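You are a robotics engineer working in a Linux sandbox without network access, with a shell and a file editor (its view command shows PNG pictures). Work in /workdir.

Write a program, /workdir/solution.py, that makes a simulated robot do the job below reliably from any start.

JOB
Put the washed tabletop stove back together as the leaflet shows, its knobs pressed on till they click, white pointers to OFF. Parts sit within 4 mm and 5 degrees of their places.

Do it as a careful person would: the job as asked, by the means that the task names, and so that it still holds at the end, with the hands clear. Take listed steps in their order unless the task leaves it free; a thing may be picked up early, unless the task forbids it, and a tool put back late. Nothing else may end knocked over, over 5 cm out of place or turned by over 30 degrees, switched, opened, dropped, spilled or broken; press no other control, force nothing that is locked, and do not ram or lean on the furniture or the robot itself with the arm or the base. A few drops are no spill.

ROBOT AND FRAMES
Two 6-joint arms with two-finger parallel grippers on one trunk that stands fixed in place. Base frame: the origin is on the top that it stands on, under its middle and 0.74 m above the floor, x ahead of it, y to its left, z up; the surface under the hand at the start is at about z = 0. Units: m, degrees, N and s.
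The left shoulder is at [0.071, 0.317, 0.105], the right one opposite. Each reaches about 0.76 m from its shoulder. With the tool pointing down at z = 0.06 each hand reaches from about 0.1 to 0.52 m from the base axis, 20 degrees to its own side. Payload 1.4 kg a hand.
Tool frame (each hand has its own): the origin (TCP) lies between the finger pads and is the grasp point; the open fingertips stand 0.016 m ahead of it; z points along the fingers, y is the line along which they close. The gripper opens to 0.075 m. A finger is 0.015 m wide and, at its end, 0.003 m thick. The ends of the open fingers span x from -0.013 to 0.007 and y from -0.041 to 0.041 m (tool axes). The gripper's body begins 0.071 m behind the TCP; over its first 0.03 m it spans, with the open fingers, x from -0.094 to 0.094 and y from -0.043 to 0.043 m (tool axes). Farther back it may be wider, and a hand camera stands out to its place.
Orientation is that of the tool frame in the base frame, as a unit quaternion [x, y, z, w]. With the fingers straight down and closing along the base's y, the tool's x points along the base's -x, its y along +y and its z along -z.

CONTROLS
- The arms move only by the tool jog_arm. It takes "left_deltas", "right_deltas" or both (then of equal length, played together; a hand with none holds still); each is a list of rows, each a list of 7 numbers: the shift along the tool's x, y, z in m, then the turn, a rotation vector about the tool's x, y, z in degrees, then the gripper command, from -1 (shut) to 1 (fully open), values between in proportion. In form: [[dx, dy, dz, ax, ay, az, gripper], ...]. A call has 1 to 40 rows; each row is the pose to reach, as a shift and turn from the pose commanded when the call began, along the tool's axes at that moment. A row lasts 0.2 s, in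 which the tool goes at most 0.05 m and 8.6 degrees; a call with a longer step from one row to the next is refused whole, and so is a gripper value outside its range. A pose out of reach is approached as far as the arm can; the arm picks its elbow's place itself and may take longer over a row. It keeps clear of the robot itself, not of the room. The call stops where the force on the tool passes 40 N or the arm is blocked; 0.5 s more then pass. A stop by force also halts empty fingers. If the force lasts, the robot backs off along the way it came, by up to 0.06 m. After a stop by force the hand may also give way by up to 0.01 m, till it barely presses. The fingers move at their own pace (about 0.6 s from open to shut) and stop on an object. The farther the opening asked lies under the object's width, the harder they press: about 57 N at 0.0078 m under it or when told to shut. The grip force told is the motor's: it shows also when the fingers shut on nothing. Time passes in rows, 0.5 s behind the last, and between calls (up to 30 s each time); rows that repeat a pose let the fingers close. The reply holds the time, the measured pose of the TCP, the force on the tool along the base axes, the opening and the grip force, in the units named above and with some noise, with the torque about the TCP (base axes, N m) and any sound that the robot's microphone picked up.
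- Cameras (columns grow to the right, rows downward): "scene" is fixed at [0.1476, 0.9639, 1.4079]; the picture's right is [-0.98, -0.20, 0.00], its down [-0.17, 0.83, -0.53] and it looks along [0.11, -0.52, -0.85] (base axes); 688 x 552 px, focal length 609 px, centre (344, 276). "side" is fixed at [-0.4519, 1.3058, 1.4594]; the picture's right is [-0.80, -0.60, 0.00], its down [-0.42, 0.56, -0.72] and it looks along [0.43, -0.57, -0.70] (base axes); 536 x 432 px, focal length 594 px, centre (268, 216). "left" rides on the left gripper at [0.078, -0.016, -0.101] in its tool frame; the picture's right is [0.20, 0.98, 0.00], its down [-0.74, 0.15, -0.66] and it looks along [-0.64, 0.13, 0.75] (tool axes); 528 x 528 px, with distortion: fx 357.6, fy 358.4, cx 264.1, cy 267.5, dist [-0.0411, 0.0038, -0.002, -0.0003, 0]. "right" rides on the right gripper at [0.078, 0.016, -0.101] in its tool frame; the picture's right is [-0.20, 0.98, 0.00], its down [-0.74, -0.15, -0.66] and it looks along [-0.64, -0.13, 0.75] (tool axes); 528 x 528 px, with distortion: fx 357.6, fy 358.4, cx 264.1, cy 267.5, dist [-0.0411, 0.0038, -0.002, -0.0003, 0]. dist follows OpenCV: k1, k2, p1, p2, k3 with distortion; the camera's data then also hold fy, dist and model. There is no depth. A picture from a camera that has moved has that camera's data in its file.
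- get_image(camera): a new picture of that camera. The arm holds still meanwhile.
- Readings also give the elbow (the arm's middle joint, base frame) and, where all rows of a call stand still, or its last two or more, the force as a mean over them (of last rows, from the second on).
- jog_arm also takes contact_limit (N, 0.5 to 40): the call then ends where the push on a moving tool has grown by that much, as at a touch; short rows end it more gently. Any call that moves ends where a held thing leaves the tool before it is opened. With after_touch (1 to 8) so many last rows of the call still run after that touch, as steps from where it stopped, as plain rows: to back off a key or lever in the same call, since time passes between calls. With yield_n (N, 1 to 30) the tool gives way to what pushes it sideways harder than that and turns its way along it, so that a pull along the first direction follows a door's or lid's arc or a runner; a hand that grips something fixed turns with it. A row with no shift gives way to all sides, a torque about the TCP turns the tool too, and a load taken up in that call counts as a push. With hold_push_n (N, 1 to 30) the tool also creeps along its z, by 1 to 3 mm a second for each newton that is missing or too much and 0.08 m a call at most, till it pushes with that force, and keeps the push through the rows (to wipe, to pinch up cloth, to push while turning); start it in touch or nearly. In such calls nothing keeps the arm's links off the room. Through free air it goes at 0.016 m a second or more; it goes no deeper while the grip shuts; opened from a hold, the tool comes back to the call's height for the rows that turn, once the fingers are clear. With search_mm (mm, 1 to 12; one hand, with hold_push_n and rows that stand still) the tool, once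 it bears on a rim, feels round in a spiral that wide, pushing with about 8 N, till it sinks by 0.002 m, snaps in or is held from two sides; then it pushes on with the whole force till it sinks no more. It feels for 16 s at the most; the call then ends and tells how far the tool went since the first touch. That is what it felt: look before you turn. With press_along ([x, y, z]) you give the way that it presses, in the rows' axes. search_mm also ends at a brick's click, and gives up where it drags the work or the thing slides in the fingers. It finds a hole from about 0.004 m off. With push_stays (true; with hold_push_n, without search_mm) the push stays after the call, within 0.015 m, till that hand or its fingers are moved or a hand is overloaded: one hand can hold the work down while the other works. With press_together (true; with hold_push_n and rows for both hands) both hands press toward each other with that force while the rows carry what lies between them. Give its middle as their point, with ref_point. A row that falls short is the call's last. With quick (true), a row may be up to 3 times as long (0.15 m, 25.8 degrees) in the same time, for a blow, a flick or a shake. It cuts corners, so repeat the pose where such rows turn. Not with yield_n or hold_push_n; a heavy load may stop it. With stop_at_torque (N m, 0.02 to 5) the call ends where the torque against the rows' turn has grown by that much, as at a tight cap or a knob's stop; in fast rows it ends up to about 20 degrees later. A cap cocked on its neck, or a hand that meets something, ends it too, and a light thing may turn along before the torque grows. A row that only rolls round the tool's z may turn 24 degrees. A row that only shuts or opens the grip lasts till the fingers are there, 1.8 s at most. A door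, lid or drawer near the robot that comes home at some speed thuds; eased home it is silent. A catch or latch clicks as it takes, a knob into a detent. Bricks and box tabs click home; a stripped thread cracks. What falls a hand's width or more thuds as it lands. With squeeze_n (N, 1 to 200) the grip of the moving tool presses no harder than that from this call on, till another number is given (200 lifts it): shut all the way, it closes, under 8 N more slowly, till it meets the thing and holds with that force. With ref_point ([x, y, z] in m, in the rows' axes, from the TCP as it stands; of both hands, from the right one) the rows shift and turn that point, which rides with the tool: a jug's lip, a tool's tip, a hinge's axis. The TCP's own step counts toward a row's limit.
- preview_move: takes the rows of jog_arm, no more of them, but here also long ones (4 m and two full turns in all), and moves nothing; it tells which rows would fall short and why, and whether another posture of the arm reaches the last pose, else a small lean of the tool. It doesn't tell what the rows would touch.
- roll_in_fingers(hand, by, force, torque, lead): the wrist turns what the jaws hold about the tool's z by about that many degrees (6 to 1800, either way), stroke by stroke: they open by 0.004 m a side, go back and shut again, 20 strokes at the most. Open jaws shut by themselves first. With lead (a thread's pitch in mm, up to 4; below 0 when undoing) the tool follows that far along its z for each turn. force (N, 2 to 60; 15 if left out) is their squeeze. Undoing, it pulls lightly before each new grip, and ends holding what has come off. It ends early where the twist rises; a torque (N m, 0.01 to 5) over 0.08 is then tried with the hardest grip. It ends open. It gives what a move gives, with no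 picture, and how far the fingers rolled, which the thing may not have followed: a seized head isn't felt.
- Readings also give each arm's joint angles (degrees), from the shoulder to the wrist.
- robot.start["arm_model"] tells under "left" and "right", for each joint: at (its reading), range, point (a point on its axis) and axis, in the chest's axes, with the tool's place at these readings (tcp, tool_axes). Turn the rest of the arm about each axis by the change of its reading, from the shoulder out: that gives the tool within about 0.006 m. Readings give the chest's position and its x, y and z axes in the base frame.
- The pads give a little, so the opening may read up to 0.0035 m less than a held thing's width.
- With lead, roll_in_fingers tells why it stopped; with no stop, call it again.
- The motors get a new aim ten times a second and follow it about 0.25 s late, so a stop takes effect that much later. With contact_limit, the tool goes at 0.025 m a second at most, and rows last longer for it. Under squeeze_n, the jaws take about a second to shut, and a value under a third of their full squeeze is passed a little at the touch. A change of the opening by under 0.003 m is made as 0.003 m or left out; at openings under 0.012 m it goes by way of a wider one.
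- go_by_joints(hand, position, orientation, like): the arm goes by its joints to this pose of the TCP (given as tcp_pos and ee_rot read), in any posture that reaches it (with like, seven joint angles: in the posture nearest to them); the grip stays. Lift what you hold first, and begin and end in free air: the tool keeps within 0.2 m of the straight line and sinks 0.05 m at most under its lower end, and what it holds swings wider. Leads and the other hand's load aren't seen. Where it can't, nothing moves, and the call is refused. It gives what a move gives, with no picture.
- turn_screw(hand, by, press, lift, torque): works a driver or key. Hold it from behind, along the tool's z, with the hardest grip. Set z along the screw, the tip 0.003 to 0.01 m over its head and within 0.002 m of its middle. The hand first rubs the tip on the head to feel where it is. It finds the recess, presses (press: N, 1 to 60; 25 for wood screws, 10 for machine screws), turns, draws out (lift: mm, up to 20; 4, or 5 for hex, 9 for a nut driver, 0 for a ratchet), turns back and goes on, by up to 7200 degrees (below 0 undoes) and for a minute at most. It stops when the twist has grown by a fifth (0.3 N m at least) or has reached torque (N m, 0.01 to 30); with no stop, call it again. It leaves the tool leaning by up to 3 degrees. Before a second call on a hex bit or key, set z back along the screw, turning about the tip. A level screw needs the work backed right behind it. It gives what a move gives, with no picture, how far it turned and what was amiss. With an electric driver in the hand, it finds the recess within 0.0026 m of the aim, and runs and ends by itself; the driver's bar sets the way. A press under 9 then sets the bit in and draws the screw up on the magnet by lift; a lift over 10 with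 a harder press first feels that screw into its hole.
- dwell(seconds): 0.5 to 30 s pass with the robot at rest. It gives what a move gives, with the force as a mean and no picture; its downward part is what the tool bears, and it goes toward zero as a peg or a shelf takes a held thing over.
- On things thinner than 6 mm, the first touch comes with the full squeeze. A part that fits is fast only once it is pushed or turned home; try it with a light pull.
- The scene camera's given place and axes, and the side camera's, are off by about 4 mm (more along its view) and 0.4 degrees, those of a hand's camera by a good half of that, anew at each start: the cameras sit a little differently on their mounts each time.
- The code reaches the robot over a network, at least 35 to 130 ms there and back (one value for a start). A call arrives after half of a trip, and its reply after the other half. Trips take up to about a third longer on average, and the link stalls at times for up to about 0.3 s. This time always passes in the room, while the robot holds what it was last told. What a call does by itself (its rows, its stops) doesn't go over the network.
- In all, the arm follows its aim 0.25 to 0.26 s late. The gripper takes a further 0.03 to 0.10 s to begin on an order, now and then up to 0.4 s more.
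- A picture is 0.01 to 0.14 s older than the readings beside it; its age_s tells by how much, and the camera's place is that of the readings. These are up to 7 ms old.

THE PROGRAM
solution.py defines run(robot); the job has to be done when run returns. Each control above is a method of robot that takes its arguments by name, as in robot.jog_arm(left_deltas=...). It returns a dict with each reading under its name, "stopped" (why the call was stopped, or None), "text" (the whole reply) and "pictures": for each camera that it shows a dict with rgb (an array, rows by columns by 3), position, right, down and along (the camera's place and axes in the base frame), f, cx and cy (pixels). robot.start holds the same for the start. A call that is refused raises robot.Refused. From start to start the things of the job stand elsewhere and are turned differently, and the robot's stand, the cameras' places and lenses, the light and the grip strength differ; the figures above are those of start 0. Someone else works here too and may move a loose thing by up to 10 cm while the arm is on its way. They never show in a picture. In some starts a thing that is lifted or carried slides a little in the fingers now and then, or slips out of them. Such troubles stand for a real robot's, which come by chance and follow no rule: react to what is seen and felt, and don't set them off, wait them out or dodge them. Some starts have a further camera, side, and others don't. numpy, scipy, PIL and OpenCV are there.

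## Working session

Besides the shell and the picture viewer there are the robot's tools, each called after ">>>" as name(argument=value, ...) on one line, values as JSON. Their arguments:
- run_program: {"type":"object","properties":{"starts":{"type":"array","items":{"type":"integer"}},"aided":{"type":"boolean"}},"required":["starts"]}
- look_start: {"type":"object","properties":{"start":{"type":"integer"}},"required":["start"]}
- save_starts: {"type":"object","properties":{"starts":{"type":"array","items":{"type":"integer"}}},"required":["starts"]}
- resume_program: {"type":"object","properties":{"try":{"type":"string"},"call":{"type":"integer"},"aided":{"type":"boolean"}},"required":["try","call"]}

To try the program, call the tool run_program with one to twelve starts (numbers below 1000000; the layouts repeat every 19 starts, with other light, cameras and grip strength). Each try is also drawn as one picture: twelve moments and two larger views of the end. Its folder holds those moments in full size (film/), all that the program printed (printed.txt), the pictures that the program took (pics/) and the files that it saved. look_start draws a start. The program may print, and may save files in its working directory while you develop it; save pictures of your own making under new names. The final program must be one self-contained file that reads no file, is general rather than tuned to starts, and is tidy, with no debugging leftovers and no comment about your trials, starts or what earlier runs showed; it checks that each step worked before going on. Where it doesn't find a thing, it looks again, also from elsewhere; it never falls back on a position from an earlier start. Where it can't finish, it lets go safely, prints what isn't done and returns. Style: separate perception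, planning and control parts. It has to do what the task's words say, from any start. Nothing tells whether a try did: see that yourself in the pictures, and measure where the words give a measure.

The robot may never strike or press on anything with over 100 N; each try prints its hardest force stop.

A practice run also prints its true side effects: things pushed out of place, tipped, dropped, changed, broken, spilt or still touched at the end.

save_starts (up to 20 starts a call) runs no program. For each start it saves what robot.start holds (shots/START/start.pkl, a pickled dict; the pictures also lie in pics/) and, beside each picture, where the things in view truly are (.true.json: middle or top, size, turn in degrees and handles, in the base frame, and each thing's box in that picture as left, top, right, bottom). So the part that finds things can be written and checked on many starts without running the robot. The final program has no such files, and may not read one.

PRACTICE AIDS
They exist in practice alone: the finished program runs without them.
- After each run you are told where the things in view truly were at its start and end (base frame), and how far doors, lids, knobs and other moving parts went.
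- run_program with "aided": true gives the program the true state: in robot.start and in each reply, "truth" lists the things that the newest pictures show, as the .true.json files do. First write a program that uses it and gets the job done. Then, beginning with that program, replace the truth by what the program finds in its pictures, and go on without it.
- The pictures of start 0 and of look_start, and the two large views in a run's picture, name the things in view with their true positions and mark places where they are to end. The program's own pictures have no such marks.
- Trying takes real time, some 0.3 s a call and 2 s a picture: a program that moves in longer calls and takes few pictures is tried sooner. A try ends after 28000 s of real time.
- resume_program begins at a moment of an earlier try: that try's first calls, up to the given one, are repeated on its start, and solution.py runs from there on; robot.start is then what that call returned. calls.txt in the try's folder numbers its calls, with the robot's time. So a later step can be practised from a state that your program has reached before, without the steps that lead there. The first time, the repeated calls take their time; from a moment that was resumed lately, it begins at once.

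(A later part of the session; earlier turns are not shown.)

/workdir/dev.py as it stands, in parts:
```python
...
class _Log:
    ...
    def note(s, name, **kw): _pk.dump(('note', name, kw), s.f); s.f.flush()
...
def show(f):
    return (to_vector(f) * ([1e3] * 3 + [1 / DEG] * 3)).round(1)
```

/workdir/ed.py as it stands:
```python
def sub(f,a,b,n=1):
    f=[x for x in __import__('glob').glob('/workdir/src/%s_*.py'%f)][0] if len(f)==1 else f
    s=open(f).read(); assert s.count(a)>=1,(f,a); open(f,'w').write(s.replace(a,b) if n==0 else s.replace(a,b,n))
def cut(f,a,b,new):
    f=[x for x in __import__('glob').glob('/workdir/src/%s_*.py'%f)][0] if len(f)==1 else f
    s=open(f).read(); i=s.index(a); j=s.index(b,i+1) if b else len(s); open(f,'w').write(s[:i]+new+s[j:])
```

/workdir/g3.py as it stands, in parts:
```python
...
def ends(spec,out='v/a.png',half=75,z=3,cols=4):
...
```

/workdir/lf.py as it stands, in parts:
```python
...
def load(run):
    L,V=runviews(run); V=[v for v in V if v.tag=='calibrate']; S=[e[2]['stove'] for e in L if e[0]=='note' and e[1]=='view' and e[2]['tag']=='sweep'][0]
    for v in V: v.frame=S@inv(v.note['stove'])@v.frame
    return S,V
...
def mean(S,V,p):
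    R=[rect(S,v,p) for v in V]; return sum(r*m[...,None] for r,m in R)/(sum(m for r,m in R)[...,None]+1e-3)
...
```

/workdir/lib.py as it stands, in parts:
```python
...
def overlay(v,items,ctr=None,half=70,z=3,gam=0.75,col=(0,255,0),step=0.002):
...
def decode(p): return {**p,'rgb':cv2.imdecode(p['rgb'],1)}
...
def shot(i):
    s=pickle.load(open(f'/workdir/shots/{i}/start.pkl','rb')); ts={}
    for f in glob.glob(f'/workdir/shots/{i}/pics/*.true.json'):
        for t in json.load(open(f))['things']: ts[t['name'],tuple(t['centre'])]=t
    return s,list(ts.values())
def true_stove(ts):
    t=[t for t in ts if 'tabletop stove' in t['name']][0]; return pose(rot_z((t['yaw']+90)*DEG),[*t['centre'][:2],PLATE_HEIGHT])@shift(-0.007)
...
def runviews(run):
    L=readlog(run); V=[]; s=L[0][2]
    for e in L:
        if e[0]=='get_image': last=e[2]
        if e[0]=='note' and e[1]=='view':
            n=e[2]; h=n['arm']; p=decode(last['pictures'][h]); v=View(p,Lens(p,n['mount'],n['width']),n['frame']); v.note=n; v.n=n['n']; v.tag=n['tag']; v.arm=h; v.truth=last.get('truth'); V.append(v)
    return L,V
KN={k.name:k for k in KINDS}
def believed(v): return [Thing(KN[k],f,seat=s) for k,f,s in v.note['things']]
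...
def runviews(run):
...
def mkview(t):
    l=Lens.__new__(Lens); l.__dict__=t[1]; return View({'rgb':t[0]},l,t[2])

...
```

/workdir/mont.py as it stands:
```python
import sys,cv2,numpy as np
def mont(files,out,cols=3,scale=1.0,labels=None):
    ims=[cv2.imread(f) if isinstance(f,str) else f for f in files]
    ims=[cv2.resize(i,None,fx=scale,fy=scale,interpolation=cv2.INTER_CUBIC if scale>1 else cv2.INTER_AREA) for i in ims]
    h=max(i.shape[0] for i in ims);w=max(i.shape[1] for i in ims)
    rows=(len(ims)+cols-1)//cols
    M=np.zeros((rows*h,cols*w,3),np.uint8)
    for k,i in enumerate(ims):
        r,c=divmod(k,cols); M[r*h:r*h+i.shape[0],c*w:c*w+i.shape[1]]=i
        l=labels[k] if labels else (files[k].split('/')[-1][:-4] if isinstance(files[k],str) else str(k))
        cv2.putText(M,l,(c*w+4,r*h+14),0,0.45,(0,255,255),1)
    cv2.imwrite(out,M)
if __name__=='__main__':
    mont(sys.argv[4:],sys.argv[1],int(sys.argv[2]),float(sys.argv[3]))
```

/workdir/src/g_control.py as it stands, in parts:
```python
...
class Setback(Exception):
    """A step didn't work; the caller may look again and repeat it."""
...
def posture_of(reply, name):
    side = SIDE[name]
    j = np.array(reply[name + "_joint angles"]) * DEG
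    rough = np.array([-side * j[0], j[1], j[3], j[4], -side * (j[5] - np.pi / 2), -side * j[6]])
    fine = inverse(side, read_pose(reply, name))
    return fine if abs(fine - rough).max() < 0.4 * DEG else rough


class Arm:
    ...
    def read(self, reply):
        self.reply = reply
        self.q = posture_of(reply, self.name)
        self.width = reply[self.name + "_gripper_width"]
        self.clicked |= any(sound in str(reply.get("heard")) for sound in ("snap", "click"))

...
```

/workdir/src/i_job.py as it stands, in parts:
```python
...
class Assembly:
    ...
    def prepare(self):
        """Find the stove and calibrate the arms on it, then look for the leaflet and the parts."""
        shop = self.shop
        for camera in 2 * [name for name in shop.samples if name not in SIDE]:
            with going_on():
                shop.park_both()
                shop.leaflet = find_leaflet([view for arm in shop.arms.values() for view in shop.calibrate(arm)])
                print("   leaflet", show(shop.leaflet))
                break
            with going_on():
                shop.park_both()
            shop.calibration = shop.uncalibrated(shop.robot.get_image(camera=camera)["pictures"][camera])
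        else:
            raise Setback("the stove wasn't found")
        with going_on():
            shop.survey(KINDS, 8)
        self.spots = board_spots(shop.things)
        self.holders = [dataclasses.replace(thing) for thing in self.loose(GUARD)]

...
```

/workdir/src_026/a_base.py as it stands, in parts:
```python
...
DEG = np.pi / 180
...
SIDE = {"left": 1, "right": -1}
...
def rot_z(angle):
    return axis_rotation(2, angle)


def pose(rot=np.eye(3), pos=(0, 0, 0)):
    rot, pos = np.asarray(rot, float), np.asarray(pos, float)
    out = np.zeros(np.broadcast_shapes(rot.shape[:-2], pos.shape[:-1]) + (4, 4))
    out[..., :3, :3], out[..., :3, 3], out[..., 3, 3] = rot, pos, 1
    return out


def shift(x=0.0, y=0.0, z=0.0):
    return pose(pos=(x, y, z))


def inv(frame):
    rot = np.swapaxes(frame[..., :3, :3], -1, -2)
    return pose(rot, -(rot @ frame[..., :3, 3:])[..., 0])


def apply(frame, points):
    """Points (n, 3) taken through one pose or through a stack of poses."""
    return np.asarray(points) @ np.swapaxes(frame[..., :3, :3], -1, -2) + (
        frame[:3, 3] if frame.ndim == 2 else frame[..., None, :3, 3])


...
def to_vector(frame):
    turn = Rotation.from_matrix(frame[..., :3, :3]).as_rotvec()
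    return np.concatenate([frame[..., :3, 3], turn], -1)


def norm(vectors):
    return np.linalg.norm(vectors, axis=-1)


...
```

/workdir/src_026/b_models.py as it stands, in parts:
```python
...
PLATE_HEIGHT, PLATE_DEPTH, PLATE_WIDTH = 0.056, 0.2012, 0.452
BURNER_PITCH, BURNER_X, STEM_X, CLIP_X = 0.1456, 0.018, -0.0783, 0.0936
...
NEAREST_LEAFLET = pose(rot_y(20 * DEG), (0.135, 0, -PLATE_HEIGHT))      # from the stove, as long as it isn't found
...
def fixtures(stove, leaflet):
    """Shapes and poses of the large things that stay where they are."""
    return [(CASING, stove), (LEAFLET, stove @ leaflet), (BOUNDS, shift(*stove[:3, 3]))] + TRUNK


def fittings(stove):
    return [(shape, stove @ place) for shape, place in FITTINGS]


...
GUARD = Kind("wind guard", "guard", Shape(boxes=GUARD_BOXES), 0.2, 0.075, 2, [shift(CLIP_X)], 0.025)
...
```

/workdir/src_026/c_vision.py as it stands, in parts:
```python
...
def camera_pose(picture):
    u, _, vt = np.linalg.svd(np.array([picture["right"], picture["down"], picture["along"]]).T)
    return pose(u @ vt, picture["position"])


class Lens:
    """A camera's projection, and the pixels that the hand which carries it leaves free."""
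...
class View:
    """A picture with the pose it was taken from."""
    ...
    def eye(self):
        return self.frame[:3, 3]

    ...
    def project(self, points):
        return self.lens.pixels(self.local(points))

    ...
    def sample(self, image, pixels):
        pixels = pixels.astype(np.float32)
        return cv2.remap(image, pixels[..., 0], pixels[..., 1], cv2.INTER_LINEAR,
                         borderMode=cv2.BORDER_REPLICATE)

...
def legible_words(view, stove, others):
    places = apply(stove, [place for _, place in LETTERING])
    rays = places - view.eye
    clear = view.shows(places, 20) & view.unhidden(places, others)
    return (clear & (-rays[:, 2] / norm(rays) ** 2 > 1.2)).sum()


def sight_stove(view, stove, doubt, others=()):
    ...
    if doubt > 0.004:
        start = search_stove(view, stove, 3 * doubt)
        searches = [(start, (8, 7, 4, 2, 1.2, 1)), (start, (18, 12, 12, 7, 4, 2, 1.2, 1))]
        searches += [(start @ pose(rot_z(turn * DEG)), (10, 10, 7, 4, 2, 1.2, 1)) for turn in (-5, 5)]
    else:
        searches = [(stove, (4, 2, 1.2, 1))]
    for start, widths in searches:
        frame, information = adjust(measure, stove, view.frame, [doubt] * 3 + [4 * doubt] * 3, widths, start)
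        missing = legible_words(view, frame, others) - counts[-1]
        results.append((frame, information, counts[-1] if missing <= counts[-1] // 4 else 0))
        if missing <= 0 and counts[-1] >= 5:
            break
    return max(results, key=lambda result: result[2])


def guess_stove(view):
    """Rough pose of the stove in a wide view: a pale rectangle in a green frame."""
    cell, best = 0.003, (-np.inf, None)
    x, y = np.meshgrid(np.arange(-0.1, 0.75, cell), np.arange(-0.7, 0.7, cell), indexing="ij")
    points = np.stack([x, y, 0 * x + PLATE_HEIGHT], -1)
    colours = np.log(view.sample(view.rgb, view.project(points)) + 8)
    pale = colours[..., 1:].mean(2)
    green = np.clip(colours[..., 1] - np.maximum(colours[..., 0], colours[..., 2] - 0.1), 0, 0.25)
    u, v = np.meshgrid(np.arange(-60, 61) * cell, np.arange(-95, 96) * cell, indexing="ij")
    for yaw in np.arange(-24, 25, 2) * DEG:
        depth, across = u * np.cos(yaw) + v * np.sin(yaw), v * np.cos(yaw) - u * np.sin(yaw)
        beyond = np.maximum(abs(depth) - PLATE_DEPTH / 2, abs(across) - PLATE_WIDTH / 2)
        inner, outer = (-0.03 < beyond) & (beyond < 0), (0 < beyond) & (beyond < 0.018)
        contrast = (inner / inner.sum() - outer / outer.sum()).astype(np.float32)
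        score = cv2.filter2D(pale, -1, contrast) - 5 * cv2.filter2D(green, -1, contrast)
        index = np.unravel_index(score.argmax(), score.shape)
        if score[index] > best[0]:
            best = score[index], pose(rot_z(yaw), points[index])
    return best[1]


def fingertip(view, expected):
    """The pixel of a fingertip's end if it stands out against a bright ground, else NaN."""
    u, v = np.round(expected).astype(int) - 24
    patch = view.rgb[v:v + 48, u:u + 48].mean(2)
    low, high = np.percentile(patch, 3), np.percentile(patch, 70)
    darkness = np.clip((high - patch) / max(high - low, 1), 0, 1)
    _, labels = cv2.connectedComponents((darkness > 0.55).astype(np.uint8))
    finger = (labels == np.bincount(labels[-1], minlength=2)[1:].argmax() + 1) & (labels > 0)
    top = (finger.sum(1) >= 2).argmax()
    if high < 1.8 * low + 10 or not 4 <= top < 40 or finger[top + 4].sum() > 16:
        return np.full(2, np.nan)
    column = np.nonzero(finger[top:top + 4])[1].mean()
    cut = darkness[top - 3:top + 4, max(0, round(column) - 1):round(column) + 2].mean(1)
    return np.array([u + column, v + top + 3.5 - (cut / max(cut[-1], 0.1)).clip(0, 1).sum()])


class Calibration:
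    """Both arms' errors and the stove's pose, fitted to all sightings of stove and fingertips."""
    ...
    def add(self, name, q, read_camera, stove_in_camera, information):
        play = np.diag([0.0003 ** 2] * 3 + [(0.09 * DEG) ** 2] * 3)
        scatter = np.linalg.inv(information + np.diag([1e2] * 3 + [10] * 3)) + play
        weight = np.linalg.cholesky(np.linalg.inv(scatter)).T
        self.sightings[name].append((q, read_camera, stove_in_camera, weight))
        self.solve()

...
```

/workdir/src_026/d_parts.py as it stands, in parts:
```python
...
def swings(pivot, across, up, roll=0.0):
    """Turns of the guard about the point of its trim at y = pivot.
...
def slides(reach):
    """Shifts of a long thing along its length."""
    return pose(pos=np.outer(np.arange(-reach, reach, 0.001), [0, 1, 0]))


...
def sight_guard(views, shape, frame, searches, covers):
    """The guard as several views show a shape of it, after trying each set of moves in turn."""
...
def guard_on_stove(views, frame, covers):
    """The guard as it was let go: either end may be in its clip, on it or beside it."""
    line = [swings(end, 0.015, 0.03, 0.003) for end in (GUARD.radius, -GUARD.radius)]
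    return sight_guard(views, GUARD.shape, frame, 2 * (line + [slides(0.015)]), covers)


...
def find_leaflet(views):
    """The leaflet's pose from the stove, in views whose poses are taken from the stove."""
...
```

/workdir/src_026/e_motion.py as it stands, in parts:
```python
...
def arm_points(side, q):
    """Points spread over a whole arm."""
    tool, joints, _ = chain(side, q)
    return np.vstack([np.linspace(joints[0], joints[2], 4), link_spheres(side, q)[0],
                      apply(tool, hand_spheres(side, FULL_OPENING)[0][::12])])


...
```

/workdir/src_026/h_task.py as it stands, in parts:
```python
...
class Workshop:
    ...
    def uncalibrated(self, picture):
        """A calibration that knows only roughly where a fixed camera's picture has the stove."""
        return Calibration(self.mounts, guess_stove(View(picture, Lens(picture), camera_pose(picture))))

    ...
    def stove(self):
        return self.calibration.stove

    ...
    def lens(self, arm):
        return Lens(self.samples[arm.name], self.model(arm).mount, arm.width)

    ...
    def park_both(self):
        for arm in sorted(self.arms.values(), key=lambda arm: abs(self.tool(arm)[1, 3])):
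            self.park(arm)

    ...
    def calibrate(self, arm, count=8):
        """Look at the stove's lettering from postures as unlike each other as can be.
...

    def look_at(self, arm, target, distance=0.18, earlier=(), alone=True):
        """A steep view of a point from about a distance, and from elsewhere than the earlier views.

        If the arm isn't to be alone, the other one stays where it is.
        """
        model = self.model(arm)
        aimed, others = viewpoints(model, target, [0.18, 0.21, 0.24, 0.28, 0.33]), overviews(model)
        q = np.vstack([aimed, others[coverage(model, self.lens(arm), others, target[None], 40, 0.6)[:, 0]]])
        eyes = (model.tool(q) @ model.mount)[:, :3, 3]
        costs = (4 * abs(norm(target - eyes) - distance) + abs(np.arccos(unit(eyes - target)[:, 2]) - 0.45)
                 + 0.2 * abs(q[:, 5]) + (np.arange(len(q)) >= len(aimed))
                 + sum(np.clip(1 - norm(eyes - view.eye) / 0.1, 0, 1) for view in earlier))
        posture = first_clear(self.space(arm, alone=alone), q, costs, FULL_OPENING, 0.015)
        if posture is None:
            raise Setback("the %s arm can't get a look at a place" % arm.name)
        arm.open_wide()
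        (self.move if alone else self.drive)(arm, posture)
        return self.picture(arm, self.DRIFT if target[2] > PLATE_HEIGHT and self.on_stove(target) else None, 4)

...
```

View /workdir/v/a.png

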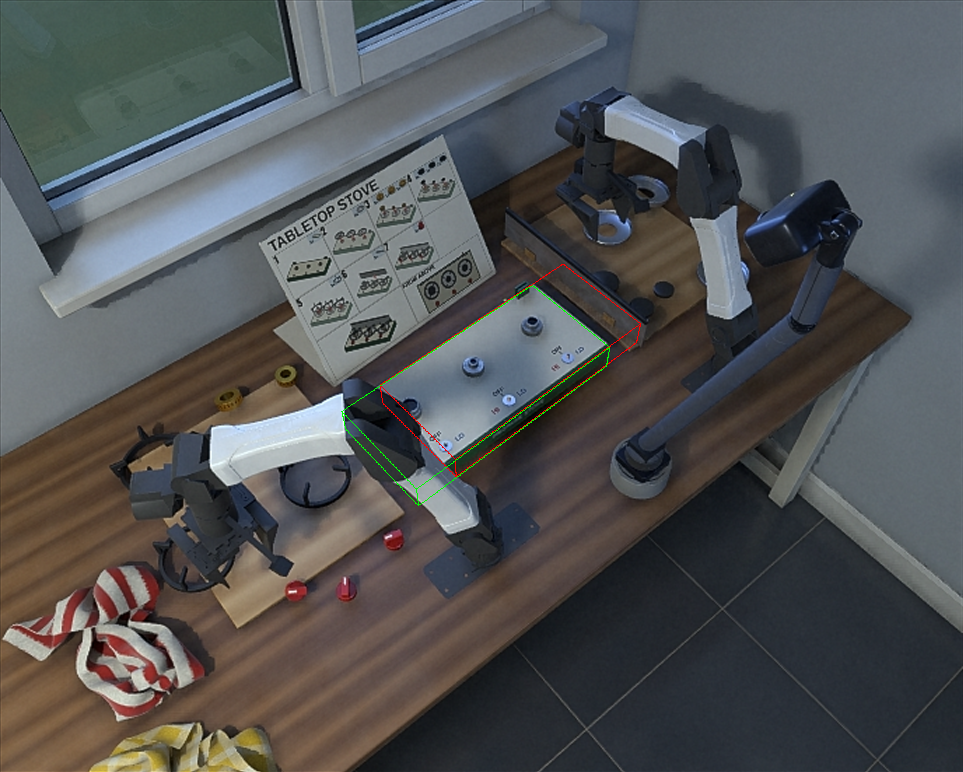

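```bash
cd /workdir; sed -n 1,75p src/e_motion.py; sed -n 1,75p src/c_vision.py; sed -n 160,172p src/b_models.py; cat ed.py
```

```text
# ======================================================================
# Planning
# ======================================================================
@functools.lru_cache(None)
def hand_spheres(side, opening):
    """Centres in the tool frame and radii that cover fingers, housing and camera."""
    fingers = np.vstack([finger_points(opening, sign, 5) for sign in (1, -1)])
    housing = [[x, y, -0.088] for x in np.linspace(-0.08, -0.008, 4) for y in (-0.03, 0, 0.03)]
    camera = [[x, y - 0.016 * side, z] for y in (-0.014, 0.014)
              for x, z in ((0.087, -0.09), (0.104, -0.111), (0.067, -0.108), (0.04, -0.115))]
    radii = np.r_[np.clip(-0.12 * fingers[:, 2], 0, None), [0.02] * len(housing), [0.005] * len(camera)]
    return np.vstack([fingers, housing, camera]), radii


def link_spheres(side, q):
    """Centres and radii that cover the arm from the elbow to the back of the hand."""
    tool, points, axes = chain(side, q)
    elbow, pitch, swivel = (points[..., k, :] for k in (2, 3, 4))
    links = [(elbow, pitch, 6), (swivel - 0.07 * axes[..., 4, :], swivel, 2),
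             (swivel, tool[..., :3, 3] + tool[..., :3, :3] @ [-0.044, 0, -0.11], 2)]
    centres = [a + (b - a) * k / n for a, b, n in links for k in range(n + 1)]
    return np.stack(centres, -2), np.full(len(centres), 0.042)


def arm_points(side, q):
    """Points spread over a whole arm."""
    tool, joints, _ = chain(side, q)
    return np.vstack([np.linspace(joints[0], joints[2], 4), link_spheres(side, q)[0],
                      apply(tool, hand_spheres(side, FULL_OPENING)[0][::12])])


def segment_distance(points, a, b):
    along, offset = (b - a)[:, None], points - a[:, None]
    share = np.clip((offset * along).sum(-1) / (along * along).sum(-1), 0, 1)
    return norm(offset - share[..., None] * along)


def own_gap(side, q, opening):
    """How much nearer the robot would let the hand come to its own upper arm and foot."""
    tool, joints, _ = chain(side, q)
    centres, radii = hand_spheres(side, round(opening, 3))
    points, is_camera = apply(tool, centres), centres[:, 0] > 0.03
    upper_arm = segment_distance(points, joints[:, 1], joints[:, 2]) - np.where(is_camera, 0.037, 0.047)
    return (np.minimum(upper_arm, FOOT.distance(points - arm_base(side)) - 0.026) - radii).min(1)


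@dataclasses.dataclass
class Space:
    """The room that one arm has: floor, fixed and loose bodies, the other arm and its own links."""
    model: ArmModel
    bodies: list
    other_arm: np.ndarray
    floor: float
    tried: list = ()        # tool poses that have led to setbacks
    leeway: float = 0.0     # how much nearer to itself the robot is asked to go; it stops by itself if it can't

    def gaps(self, points, radii, far=0.04):
        """Distance of each sphere from the nearest body, up to far."""
        gaps = np.full(points.shape[:-1], far) + radii
        low, high = points.min((0, 1)) - 0.09, points.max((0, 1)) + 0.09
        for shape, frame in self.bodies:
            if norm(frame[:3, 3] - np.clip(frame[:3, 3], low, high)) < shape.reach:
                near = ((points - frame[:3, 3]) ** 2).sum(-1) < (shape.reach + far + radii) ** 2
                gaps[near] = np.minimum(gaps[near], shape.distance(apply(inv(frame), points[near])))
        return gaps - radii

    def distances(self, q, opening, load=None):
        """For each posture, how near arm, hand and load (points in the tool frame) come to
        any body, and the height of their lowest point."""
        q = np.atleast_2d(q)
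        points, radii = hand_spheres(self.model.side, round(opening, 3))
        if load is not None:
            points, radii = np.vstack([points, load]), np.r_[radii, np.zeros(len(load))]


# ======================================================================
# Perception
# ======================================================================
def camera_pose(picture):
    u, _, vt = np.linalg.svd(np.array([picture["right"], picture["down"], picture["along"]]).T)
    return pose(u @ vt, picture["position"])


class Lens:
    """A camera's projection, and the pixels that the hand which carries it leaves free."""

    def __init__(self, picture, mount=None, opening=FULL_OPENING):
        self.size = np.array(picture["rgb"].shape[1::-1])
        self.focal = np.array([picture["f"], picture.get("fy", picture["f"])], float)
        self.centre = np.array([picture["cx"], picture["cy"]], float)
        self.bend = np.array(picture.get("dist", np.zeros(5)), float)
        free = np.ones(self.size[::-1], np.uint8)
        if mount is not None:
            housing = [[x, y, -0.062] for x in (-0.1, 0.008) for y in (-0.12, 0.12)]
            for corners in (finger_points(opening, 1), finger_points(opening, -1), housing):
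                pixels = self.pixels(apply(inv(mount), corners)).astype(np.int32)
                cv2.fillConvexPoly(free, cv2.convexHull(pixels), 0)
            free = cv2.erode(free, cv2.getStructuringElement(cv2.MORPH_ELLIPSE, (11, 11)))
        self.room = cv2.distanceTransform(np.pad(free, 1), cv2.DIST_L2, 3)[1:-1, 1:-1]
        self.room[[0, -1], :] = self.room[:, [0, -1]] = 0

    def pixels(self, local):
        flat = np.clip(local[..., :2] / np.maximum(local[..., 2:], 1e-3), -2, 2)
        x, y = flat[..., 0], flat[..., 1]
        r = x * x + y * y
        k1, k2, p1, p2, k3 = self.bend
        gain = 1 + r * (k1 + r * (k2 + r * k3))
        return np.stack([x * gain + 2 * p1 * x * y + p2 * (r + 2 * x * x),
                         y * gain + p1 * (r + 2 * y * y) + 2 * p2 * x * y], -1) * self.focal + self.centre

    def lookup(self, table, pixels):
        index = np.clip(np.nan_to_num(pixels) + 0.5, 0, self.size - 1).astype(int)
        return table[index[..., 1], index[..., 0]]

    def shows(self, local, margin=3):
        return (self.lookup(self.room, self.pixels(local)) > margin) & (local[..., 2] > 0.03)


class View:
    """A picture with the pose it was taken from."""

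    def __init__(self, picture, lens, frame):
        self.rgb = np.ascontiguousarray(picture["rgb"]).astype(np.float32)
        self.lens, self.frame = lens, frame
        self.hues = self.directions = None

    @property
    def eye(self):
        return self.frame[:3, 3]

    def local(self, points):
        return (points - self.eye) @ self.frame[:3, :3]

    def project(self, points):
        return self.lens.pixels(self.local(points))

    def shows(self, points, margin=3):
        return self.lens.shows(self.local(points), margin)

    def sample(self, image, pixels):
        pixels = pixels.astype(np.float32)
        return cv2.remap(image, pixels[..., 0], pixels[..., 1], cv2.INTER_LINEAR,
                         borderMode=cv2.BORDER_REPLICATE)

    def slopes(self, points, normals):
        """How many pixels along its normal a point's image moves per metre that it shifts."""
        local = self.local(points)
        sideways = normals * self.lens.focal
    "LO": ((0.0, -0.0311), [[(-7.3, -4.85), (-7.3, 4), (-1.45, 4)], oval(3.7, 3.7, 4.1)]),
    "OFF": ((0.0279, 0.0002), [oval(-7.3, 3.3, 3.6), [(-0.97, 4.35), (-0.97, -3.5), (4.2, -3.5)],
                               [(-0.97, 0.2), (3.9, 0.2)], [(6.4, 0.2), (11.35, 0.2)],
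                               [(6.4, 4.35), (6.4, -3.5), (11.65, -3.5)]]),
}
LETTERING = [(word, np.array([STEM_X + x, k * BURNER_PITCH + y, 0.0]))
             for k in (-1, 0, 1) for word, ((x, y), _) in WORDS.items()]

# The leaflet leans back on a stand behind the stove. Its frame is at the middle of its lower edge, z up its face.
LEAFLET = Shape(boxes=[(0, -2, 170, -212, 212, -20, 304)])
LEAFLET_FACE = Shape(boxes=[(0, 0, 1, -210, 210, 0, 302)])
LEAFLET_LEAN = pose(rot_y(30 * DEG))
NEAREST_LEAFLET = pose(rot_y(20 * DEG), (0.135, 0, -PLATE_HEIGHT))      # from the stove, as long as it isn't found
def sub(f,a,b,n=1):
    f=[x for x in __import__('glob').glob('/workdir/src/%s_*.py'%f)][0] if len(f)==1 else f
    s=open(f).read(); assert s.count(a)>=1,(f,a); open(f,'w').write(s.replace(a,b) if n==0 else s.replace(a,b,n))
def cut(f,a,b,new):
    f=[x for x in __import__('glob').glob('/workdir/src/%s_*.py'%f)][0] if len(f)==1 else f
    s=open(f).read(); i=s.index(a); j=s.index(b,i+1) if b else len(s); open(f,'w').write(s[:i]+new+s[j:])
```

>>> save_starts(starts=[1000,1001,1002,1003,1004,1005,1006,1007,1008,1009,1010,1011,1012,1013,1014,1015,1016,1017,1018,1019])

```text
shots/1000: start.pkl, pics/000_scene.true.json, pics/000_right.true.json, pics/000_left.true.json, pics/000_side.true.json
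shots/1001: start.pkl, pics/000_scene.true.json, pics/000_right.true.json, pics/000_left.true.json, pics/000_side.true.json
shots/1002: start.pkl, pics/000_scene.true.json, pics/000_right.true.json, pics/000_left.true.json, pics/000_side.true.json
shots/1003: start.pkl, pics/000_scene.true.json, pics/000_right.true.json, pics/000_left.true.json, pics/000_side.true.json
shots/1004: start.pkl, pics/000_scene.true.json, pics/000_right.true.json, pics/000_left.true.json, pics/000_side.true.json
shots/1005: start.pkl, pics/000_scene.true.json, pics/000_right.true.json, pics/000_left.true.json, pics/000_side.true.json
shots/1006: start.pkl, pics/000_scene.true.json, pics/000_right.true.json, pics/000_left.true.json, pics/000_side.true.json
shots/1007: start.pkl, pics/000_scene.true.json, pics/000_right.true.json, pics/000_left.true.json, pics/000_side.true.json
shots/1008: start.pkl, pics/000_scene.true.json, pics/000_right.true.json, pics/000_left.true.json, pics/000_side.true.json
shots/1009: start.pkl, pics/000_scene.true.json, pics/000_right.true.json, pics/000_left.true.json, pics/000_side.true.json
shots/1010: start.pkl, pics/000_scene.true.json, pics/000_right.true.json, pics/000_left.true.json, pics/000_side.true.json
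shots/1011: start.pkl, pics/000_scene.true.json, pics/000_right.true.json, pics/000_left.true.json, pics/000_side.true.json
shots/1012: start.pkl, pics/000_scene.true.json, pics/000_right.true.json, pics/000_left.true.json, pics/000_side.true.json
shots/1013: start.pkl, pics/000_scene.true.json, pics/000_right.true.json, pics/000_left.true.json, pics/000_side.true.json
shots/1014: start.pkl, pics/000_scene.true.json, pics/000_right.true.json, pics/000_left.true.json, pics/000_side.true.json
shots/1015: start.pkl, pics/000_scene.true.json, pics/000_right.true.json, pics/000_left.true.json, pics/000_side.true.json
shots/1016: start.pkl, pics/000_scene.true.json, pics/000_right.true.json, pics/000_left.true.json, pics/000_side.true.json
shots/1017: start.pkl, pics/000_scene.true.json, pics/000_right.true.json, pics/000_left.true.json, pics/000_side.true.json
shots/1018: start.pkl, pics/000_scene.true.json, pics/000_right.true.json, pics/000_left.true.json, pics/000_side.true.json
shots/1019: start.pkl, pics/000_scene.true.json, pics/000_right.true.json, pics/000_left.true.json, pics/000_side.true.json
```

```bash
cd /workdir; export OMP_NUM_THREADS=1; cat > gs_data.py <<'E'
from lib import *
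D=[]; T={}
for i in sorted(map(int,os.listdir('shots'))):
    s,ts=shot(i); t=true_stove(ts)
    if i%19 in T: assert abs(T[i%19]-t).max()<0.01,(i,)
    T[i%19]=t; D.append((i,{k:v for k,v in s.items() if k!='text'},t))
seen={d[0] for d in D}
for r in sorted(glob.glob('runs/0[12]*_start*')):
    i=int(r.split('start')[1])
    if i in seen or not os.path.exists(r+'/log.pk'): continue
    s=pickle.load(open(r+'/log.pk','rb'))[2]
    if 'scene' not in s['pictures'] or s.get('clock',0)>0: continue
    s['pictures']={k:decode(p) for k,p in s['pictures'].items()}; seen.add(i); D.append((i,s,T[i%19]))
for d in D: d[1]['pictures']={k:p for k,p in d[1]['pictures'].items() if k not in SIDE}
pickle.dump(D,open('gs.pkl','wb')); print(len(D))
E
python3 gs_data.py; cat > gs.py <<'E'
from lib import *
D=pickle.load(open('gs.pkl','rb'))
def guess2(view,arms,mode):
    cell, best = 0.003, (-np.inf, None)
    x, y = np.meshgrid(np.arange(-0.1, 0.75, cell), np.arange(-0.7, 0.7, cell), indexing="ij")
    points = np.stack([x, y, 0 * x + PLATE_HEIGHT], -1)
    colours = np.log(view.sample(view.rgb, view.project(points)) + 8)
    pale = colours[..., 1:].mean(2)
    green = np.clip(colours[..., 1] - np.maximum(colours[..., 0], colours[..., 2] - 0.1), 0, 0.25)
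    free = np.ones(x.shape, np.float32)
    if mode:
        for point in view.eye + (arms - view.eye) * ((PLATE_HEIGHT - view.eye[2]) / (arms - view.eye)[:, 2:]):
            free[norm(points - point) < 0.06] = 0
    look = (pale - 5 * green) * free
    u, v = np.meshgrid(np.arange(-60, 61) * cell, np.arange(-95, 96) * cell, indexing="ij")
    for yaw in np.arange(-24, 25, 2) * DEG:
        depth, across = u * np.cos(yaw) + v * np.sin(yaw), v * np.cos(yaw) - u * np.sin(yaw)
        beyond = np.maximum(abs(depth) - PLATE_DEPTH / 2, abs(across) - PLATE_WIDTH / 2)
        bands = [(band / band.sum()).astype(np.float32) for band in ((-0.03 < beyond) & (beyond < 0), (0 < beyond) & (beyond < 0.018))]
        (a,na),(b,nb) = ([cv2.filter2D(m, -1, band) for m in (look, free)] for band in bands)
        score = (a / (na+1e-3) - b / (nb+1e-3)) * np.minimum(na,nb)**0.5
        index = np.unravel_index(score.argmax(), score.shape)
        if score[index] > best[0]:
            best = score[index], pose(rot_z(yaw), points[index])
    return best[1]
R=[]
for i,s,t in D:
    arms=np.vstack([arm_points(SIDE[h],posture_of(s,h)) for h in SIDE])
    p=s['pictures']['scene']; v=View(p,Lens(p),camera_pose(p))
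    e=[(to_vector(inv(t)@guess2(v,arms,m))*([1e3]*3+[1/DEG]*3))[[0,1,5]] for m in (0,1)]
    R.append(e)
    if abs(np.array(e)).max()>22: print(i,i%19,*e,flush=True)
R=np.array(R); print(abs(R).max(0),R.std(0),R.mean(0))
E
time python3 gs.py
```

```text
97
5 5 [ -6.64 -23.1    0.  ] [ -4.07 -29.3   -2.  ]
68 11 [13.94 26.77  0.  ] [13.94 26.77  0.  ]
71 14 [-28.99   0.63   1.  ] [-28.99   0.63   1.  ]
141 8 [ 10.19 -23.13   0.  ] [ 10.09 -26.12   0.  ]
312 8 [  2.   -85.88   0.  ] [  4.62 -10.92   0.  ]
[[28.99 85.88  1.  ]
 [28.99 29.3   2.  ]] [[ 7.48 11.81  0.65]
 [ 7.58  9.03  0.74]] [[ 0.32 -1.08  0.08]
 [ 0.55 -0.54 -0.04]]
real	2m22.935s
user	2m19.318s
sys	0m1.395s
```

```bash
cd /workdir; cat > e1.py <<'E'
from ed import *
cut('c','def guess_stove(view):','def fingertip(','''def guess_stove(view, arms):
    """Rough pose of the stove in a wide view: a pale rectangle in a green frame. arms are points that hide some."""
    cell, best = 0.003, (-np.inf, None)
    x, y = np.meshgrid(np.arange(-0.1, 0.75, cell), np.arange(-0.7, 0.7, cell), indexing="ij")
    points, rays = np.stack([x, y, 0 * x + PLATE_HEIGHT], -1), arms - view.eye
    red, green, blue = np.moveaxis(np.log(view.sample(view.rgb, view.project(points)) + 8), 2, 0)
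    pale = (green + blue) / 2 - 5 * np.clip(green - np.maximum(red, blue - 0.1), 0, 0.25)
    shown = np.ones_like(pale)
    for hidden in view.eye + rays * (PLATE_HEIGHT - view.eye[2]) / rays[:, 2:]:
        shown[norm(points - hidden) < 0.06] = 0
    u, v = np.meshgrid(np.arange(-60, 61) * cell, np.arange(-95, 96) * cell, indexing="ij")
    for yaw in np.arange(-24, 25, 2) * DEG:
        depth, across = u * np.cos(yaw) + v * np.sin(yaw), v * np.cos(yaw) - u * np.sin(yaw)
        beyond = np.maximum(abs(depth) - PLATE_DEPTH / 2, abs(across) - PLATE_WIDTH / 2)
        bands = (-0.03 < beyond) & (beyond < 0), (0 < beyond) & (beyond < 0.018)
        totals, shares = (np.array([cv2.filter2D(image, -1, (band / band.sum()).astype(np.float32)) for band in bands])
                          for image in (pale * shown, shown + 0.001))
        score = np.subtract(*totals / shares) * np.sqrt(shares.min(0))
        index = np.unravel_index(score.argmax(), score.shape)
        if score[index] > best[0]:
            best = score[index], pose(rot_z(yaw), points[index])
    return best[1]


def misreading(views):
    """How far the stove lies to the left of where it is believed, if one burner's words were taken for the next one's.

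    Then no view shows the words at one of its ends. The views' poses are taken from the stove.
    """
    shown = np.max([legible_words(view, np.eye(4), []).reshape(3, -1).sum(1) for view in views], 0) > 1
    return BURNER_PITCH * (int(shown[2]) - int(shown[0]))


''')
sub('c','''    return (clear & (-rays[:, 2] / norm(rays) ** 2 > 1.2)).sum()''','''    return clear & (-rays[:, 2] / norm(rays) ** 2 > 1.2)''')
sub('c','missing = legible_words(view, frame, others) - counts[-1]','missing = legible_words(view, frame, others).sum() - counts[-1]')
sub('h','''        return Calibration(self.mounts, guess_stove(View(picture, Lens(picture), camera_pose(picture))))''',
'''        arms = np.vstack([arm_points(arm.side, arm.q) for arm in self.arms.values()])
        return Calibration(self.mounts, guess_stove(View(picture, Lens(picture), camera_pose(picture)), arms))''')
sub('h','''    def look_at(self, arm, target''','''    def calibrate_both(self):
        """Calibrate the arms, and find the leaflet in the same views."""
        for _ in range(2):
            self.park_both()
            views = [view for arm in self.arms.values() for view in self.calibrate(arm)]
            if not misreading(views):
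                self.leaflet = find_leaflet(views)
                print("   leaflet", show(self.leaflet))
                return
            print("   misread")
            self.calibration = Calibration(self.mounts, self.stove @ shift(y=misreading(views)))
        raise Setback("the stove's burners can't be told apart")

    def look_at(self, arm, target''')
sub('i','''                shop.park_both()
                shop.leaflet = find_leaflet([view for arm in shop.arms.values() for view in shop.calibrate(arm)])
                print("   leaflet", show(shop.leaflet))
''','''                shop.calibrate_both()
''')
E
python3 e1.py; cat > t.py <<'E'
from lib import *
# check misreading on logged calibrations
for r in sorted(glob.glob('runs/02[0-7]*_start*')):
    try: L,V=runviews(r[5:])
    except Exception as e: continue
    C=[(v,w) for v,w in zip(V,V[1:]) if v.tag=='calibrate']
    if not C: continue
    vs=[]
    for v,w in C:
        if abs(v.note['stove']-(prev if vs or v is not C[0][0] else 0)).max()>0 : 
            u=View({'rgb':v.rgb},v.lens,inv(v.note['stove'])@v.frame); vs.append(u)
        prev=v.note['stove']
    cnt=np.array([legible_words(u,np.eye(4),[]).reshape(3,-1).sum(1) for u in vs])
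    print(r[5:],len(C),len(vs),(cnt>1).sum(0),misreading(vs),end=' | ')
E
python3 t.py
```

```text
020_start133 16 16 [10 16  8] 0.0 | 020_start134 16 16 [10 16  8] 0.0 | 020_start136 16 16 [ 4 16 13] 0.0 | 020_start138 16 16 [ 8 16 11] 0.0 | 020_start139 16 16 [11 15  6] 0.0 | 020_start140 16 16 [10 16  8] 0.0 | 020_start141 16 16 [ 9 16  6] 0.0 | 020_start143 16 16 [ 9 16  8] 0.0 | 020_start144 16 16 [11 16  7] 0.0 | 020_start147 16 16 [10 16  8] 0.0 | 020_start148 16 16 [ 7 16  9] 0.0 | 020_start70 16 16 [12 16  6] 0.0 | 024_start153 16 16 [11 16  7] 0.0 | 024_start155 16 16 [ 5 16 13] 0.0 | 024_start157 16 16 [ 9 16  8] 0.0 | 024_start158 17 17 [11 17  7] 0.0 | 024_start166 16 16 [ 9 16  8] 0.0 | 024_start167 16 16 [ 8 16 10] 0.0 | 024_start172 16 16 [ 9 16  9] 0.0 | 024_start176 16 16 [ 8 16  9] 0.0 | 024_start185 16 16 [10 16  8] 0.0 | 025_start191 16 16 [ 9 16  9] 0.0 | 025_start193 16 16 [ 6 16 12] 0.0 | 025_start195 16 16 [ 9 16  9] 0.0 | 025_start196 16 16 [ 9 16  8] 0.0 | 025_start204 16 16 [10 16  8] 0.0 | 025_start205 16 16 [ 8 16  8] 0.0 | 025_start223 16 16 [11 16  7] 0.0 | 025_start242 16 16 [ 9 16  9] 0.0 | 026_start304 16 16 [11 16  7] 0.0 | 026_start305 16 16 [10 16  8] 0.0 | 026_start306 16 16 [10 16  8] 0.0 | 026_start307 16 16 [ 6 16 12] 0.0 | 026_start309 16 16 [ 9 16  9] 0.0 | 026_start310 16 16 [ 9 16  8] 0.0 | 026_start312 30 16 [ 1 16 15] 0.0 | 026_start314 16 16 [10 16  6] 0.0 | 026_start315 16 16 [11 16  6] 0.0 | 026_start317 16 16 [12 16  6] 0.0 | 026_start318 16 16 [ 9 16  9] 0.0 | 026_start319 16 16 [ 8 16 10] 0.0 | 027_start304 16 16 [11 16  7] 0.0 | 027_start307 16 16 [ 6 16 12] 0.0 | 027_start309 16 16 [ 9 16  9] 0.0 | 027_start312 30 16 [ 1 16 15] 0.0 | 027_start314 16 16 [10 16  6] 0.0 | 027_start315 16 16 [11 16  6] 0.0 | 027_start317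 16 16 [12 16  6] 0.0 | 027_start319 16 16 [ 9 16  9] 0.0 | 
```

```bash
cd /workdir; cat > t2.py <<'E'
from lib import *
L,V=runviews('027_start307')
ims=[]
for n0,n1 in ((142,154),):
    vs=[v for v in V if n0<v.n<=n1]
    g=[t for t in believed(vs[0]) if t.kind is GUARD][0]
    seen=guard_on_stove(vs,g.frame,fixtures(vs[0].note['stove'],NEAREST_LEAFLET)+fittings(vs[0].note['stove']))
    print(seen.score,(to_vector(inv(g.frame)@seen.frame)*([1e3]*3+[1/DEG]*3)))
    for v in vs:
        ims.append(overlay(v,[(GUARD.shape,g.frame),(GUARD.shape,seen.frame,(0,0,255))],z=1.1,step=0.005))
mont(ims,'v/a.png',2)
print([t for t in L[-2][2].get('truth',[]) if 'guard' in t['name']] if isinstance(L[-2][2],dict) else '')
print([t for t in vs[-1].truth if 'guard' in t['name']])
E
python3 t2.py
```

```text
0.5833864681838853 [-13.22   1.57  -1.38   0.29   9.29   0.07]
[{'name': 'wind guard', 'centre': [0.416, -0.189, 0.093], 'size': [0.4, 0.008, 0.075], 'yaw': 94.0, 'tilt': 3, 'foot_top_z': [0.055, 0.13]}]
[{'name': 'wind guard', 'centre': [0.416, -0.189, 0.093], 'size': [0.4, 0.008, 0.075], 'yaw': 94.0, 'tilt': 3, 'foot_top_z': [0.055, 0.13]}]
```

View /workdir/v/a.png

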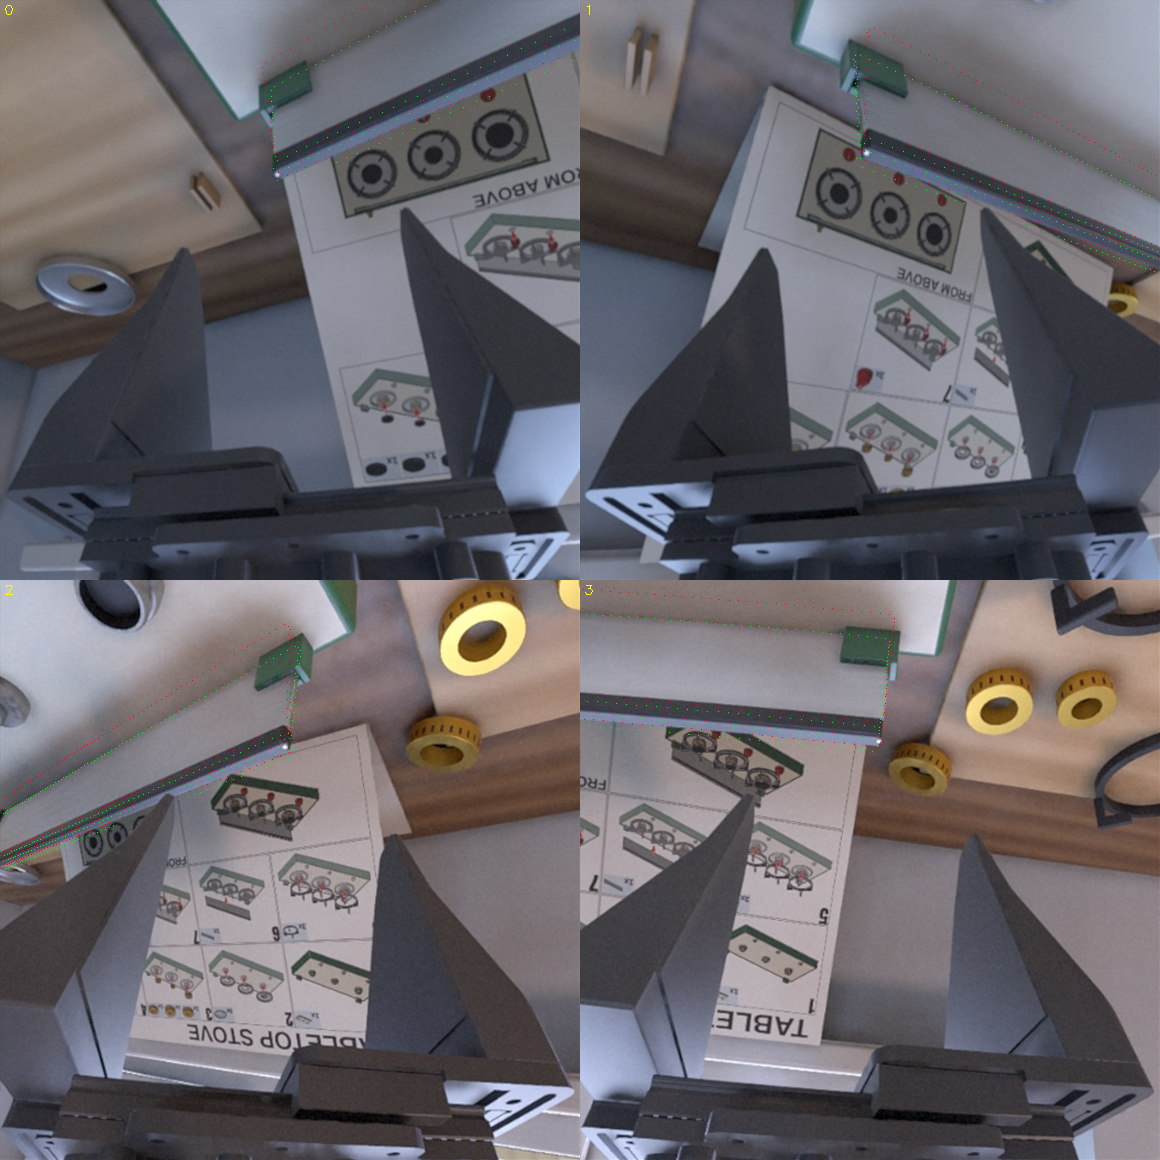

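```bash
cd /workdir; cat > g11.py <<'E'
from lib import *
import re
out=[]
for r in sorted(glob.glob('runs/02[0-7]*_start*')):
    try: txt=open(r+'/dev.txt').read().split('\n')
    except Exception: continue
    ns=[]; last=''
    for l in txt:
        w=l.split()
        if len(w)>1 and w[1]=='guard' and last=='both': ns.append(int(w[0]))
        if len(w)>1 and w[1] in('both','guard'): last=w[1]
    if not ns: continue
    L,V=runviews(r[5:])
    for n in ns:
        vs=[v for v in V if v.n<=n][-4:]
        th=believed(vs[0]); g=[t for t in th if t.kind is GUARD][0]; st=vs[0].note['stove']
        cov=fixtures(st,NEAREST_LEAFLET)+fittings(st)+[(t.kind.shape,t.frame) for t in th if t is not g]
        out.append((r[5:],n,[(v.rgb.astype('u1'),v.lens.__dict__,v.frame) for v in vs],g.frame,st,[(t.kind.name,t.frame) for t in th if t is not g]))
pickle.dump(out,open('g11.pkl','wb')); print(len(out))
E
python3 g11.py; cat > g12.py <<'E'
from lib import *
for r,n,vs,frame,st,th in pickle.load(open('g11.pkl','rb')):
    vs=[mkview(t) for t in vs]; cov=fixtures(st,NEAREST_LEAFLET)+fittings(st)+[(KN[k].shape,f) for k,f in th]
    line = [swings(end, 0.015, 0.03) for end in (GUARD.radius, -GUARD.radius)]
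    seen=sight_guard(vs, GUARD.shape, frame, 2 * (line + [slides(0.015)])+[swings(0,0.0015,0.003,0.0045)], cov)
    off=inv(frame)@seen.frame; ends=np.array([[0,y,GUARD.height] for y in (-0.19,0.19)]); d=(apply(off,ends)-ends)*1e3
    print(r,n,'%.2f'%seen.score,d[:,0].round(1),d[:,2].round(1),d[0,1].round(1),'roll %.1f'%(to_vector(off)[4]/DEG),flush=True)
E
time python3 g12.py
```

```text
29
020_start133 608 0.69 [0.3 0.2] [-1.4 -1.5] 1.1 roll 2.9
020_start136 751 0.55 [-0.8 -1.4] [-0.7 -0.6] 1.0 roll 2.5
020_start139 553 0.65 [ 0.1 -0.3] [1.3 1. ] -0.2 roll 0.6
020_start140 557 0.68 [ 0.3 -0.6] [-1.4 -0.9] 0.9 roll 2.8
020_start141 653 0.75 [1.6 2.5] [-1.7 -2.9] 1.0 roll 4.4
020_start143 729 0.75 [-2.1 -2.5] [-2.2 -1.4] 1.2 roll 2.8
020_start144 542 0.71 [-0.6 -1.4] [-2.6 -1.5] 0.9 roll 4.2
020_start147 477 0.66 [-1.4 -1.8] [-1.3 -1.1] -0.2 roll 2.0
020_start148 588 0.46 [-14.3   1.1] [-58.3 -46.3] -3.5 roll -5.8
020_start70 603 0.64 [-0.1 -1.8] [-0.9  0.1] -0.9 roll -0.7
026_start304 652 0.73 [-3.3 -3.8] [0.4 0.9] 1.1 roll -2.4
026_start305 560 0.66 [1.1 1.7] [-0.4 -1.8] -0.5 roll 4.0
026_start306 540 0.61 [-0.8 -0.9] [-0.6 -1.2] 0.3 roll -0.6
026_start307 683 0.59 [1.6 2.6] [-0.9 -2.8] 0.9 roll 4.7
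026_start309 619 0.73 [1.8 2.2] [-0.7 -2.9] 0.5 roll 1.3
026_start310 595 0.66 [ 0.1 -0.4] [-1.1 -1.1] 0.8 roll 2.1
026_start314 858 0.72 [0.6 0.1] [-0.2 -0.1] 1.0 roll 0.6
026_start315 594 0.65 [ 0.9 -0.3] [-1.8 -0.5] 0.6 roll 3.3
026_start317 1001 0.31 [  7.1 -16.4] [-24.2 -28.9] -12.6 roll -1.5
026_start318 504 0.74 [-0.2  0.3] [1.2 0.2] -0.1 roll 0.6
026_start319 666 0.76 [2.  1.6] [-1.3 -1.7] 0.5 roll 1.6
027_start304 146 0.73 [-1.1 -1.8] [-1.4 -1.1] 1.2 roll 1.8
027_start307 154 0.60 [-0.8 -1.2] [-3.9 -1.5] 1.1 roll 6.9
027_start309 144 0.78 [-0.5  0.5] [-0.9 -2.5] 0.2 roll -0.4
027_start312 652 0.37 [ 8.4 -9.8] [-5.  10.7] -15.0 roll -0.5
027_start314 157 0.76 [1.9 1.5] [-0.5  0.2] 0.8 roll 1.7
027_start315 151 0.70 [1.  0.2] [-1.9 -1.3] 0.3 roll 3.0
027_start317 156 0.73 [ 1.2 -0.9] [-3.  -0.5] 0.7 roll 2.8
027_start319 198 0.78 [2.3 1.9] [-1.2 -1.8] 1.1 roll 1.7
real	0m20.215s
user	0m19.983s
sys	0m0.575s
```

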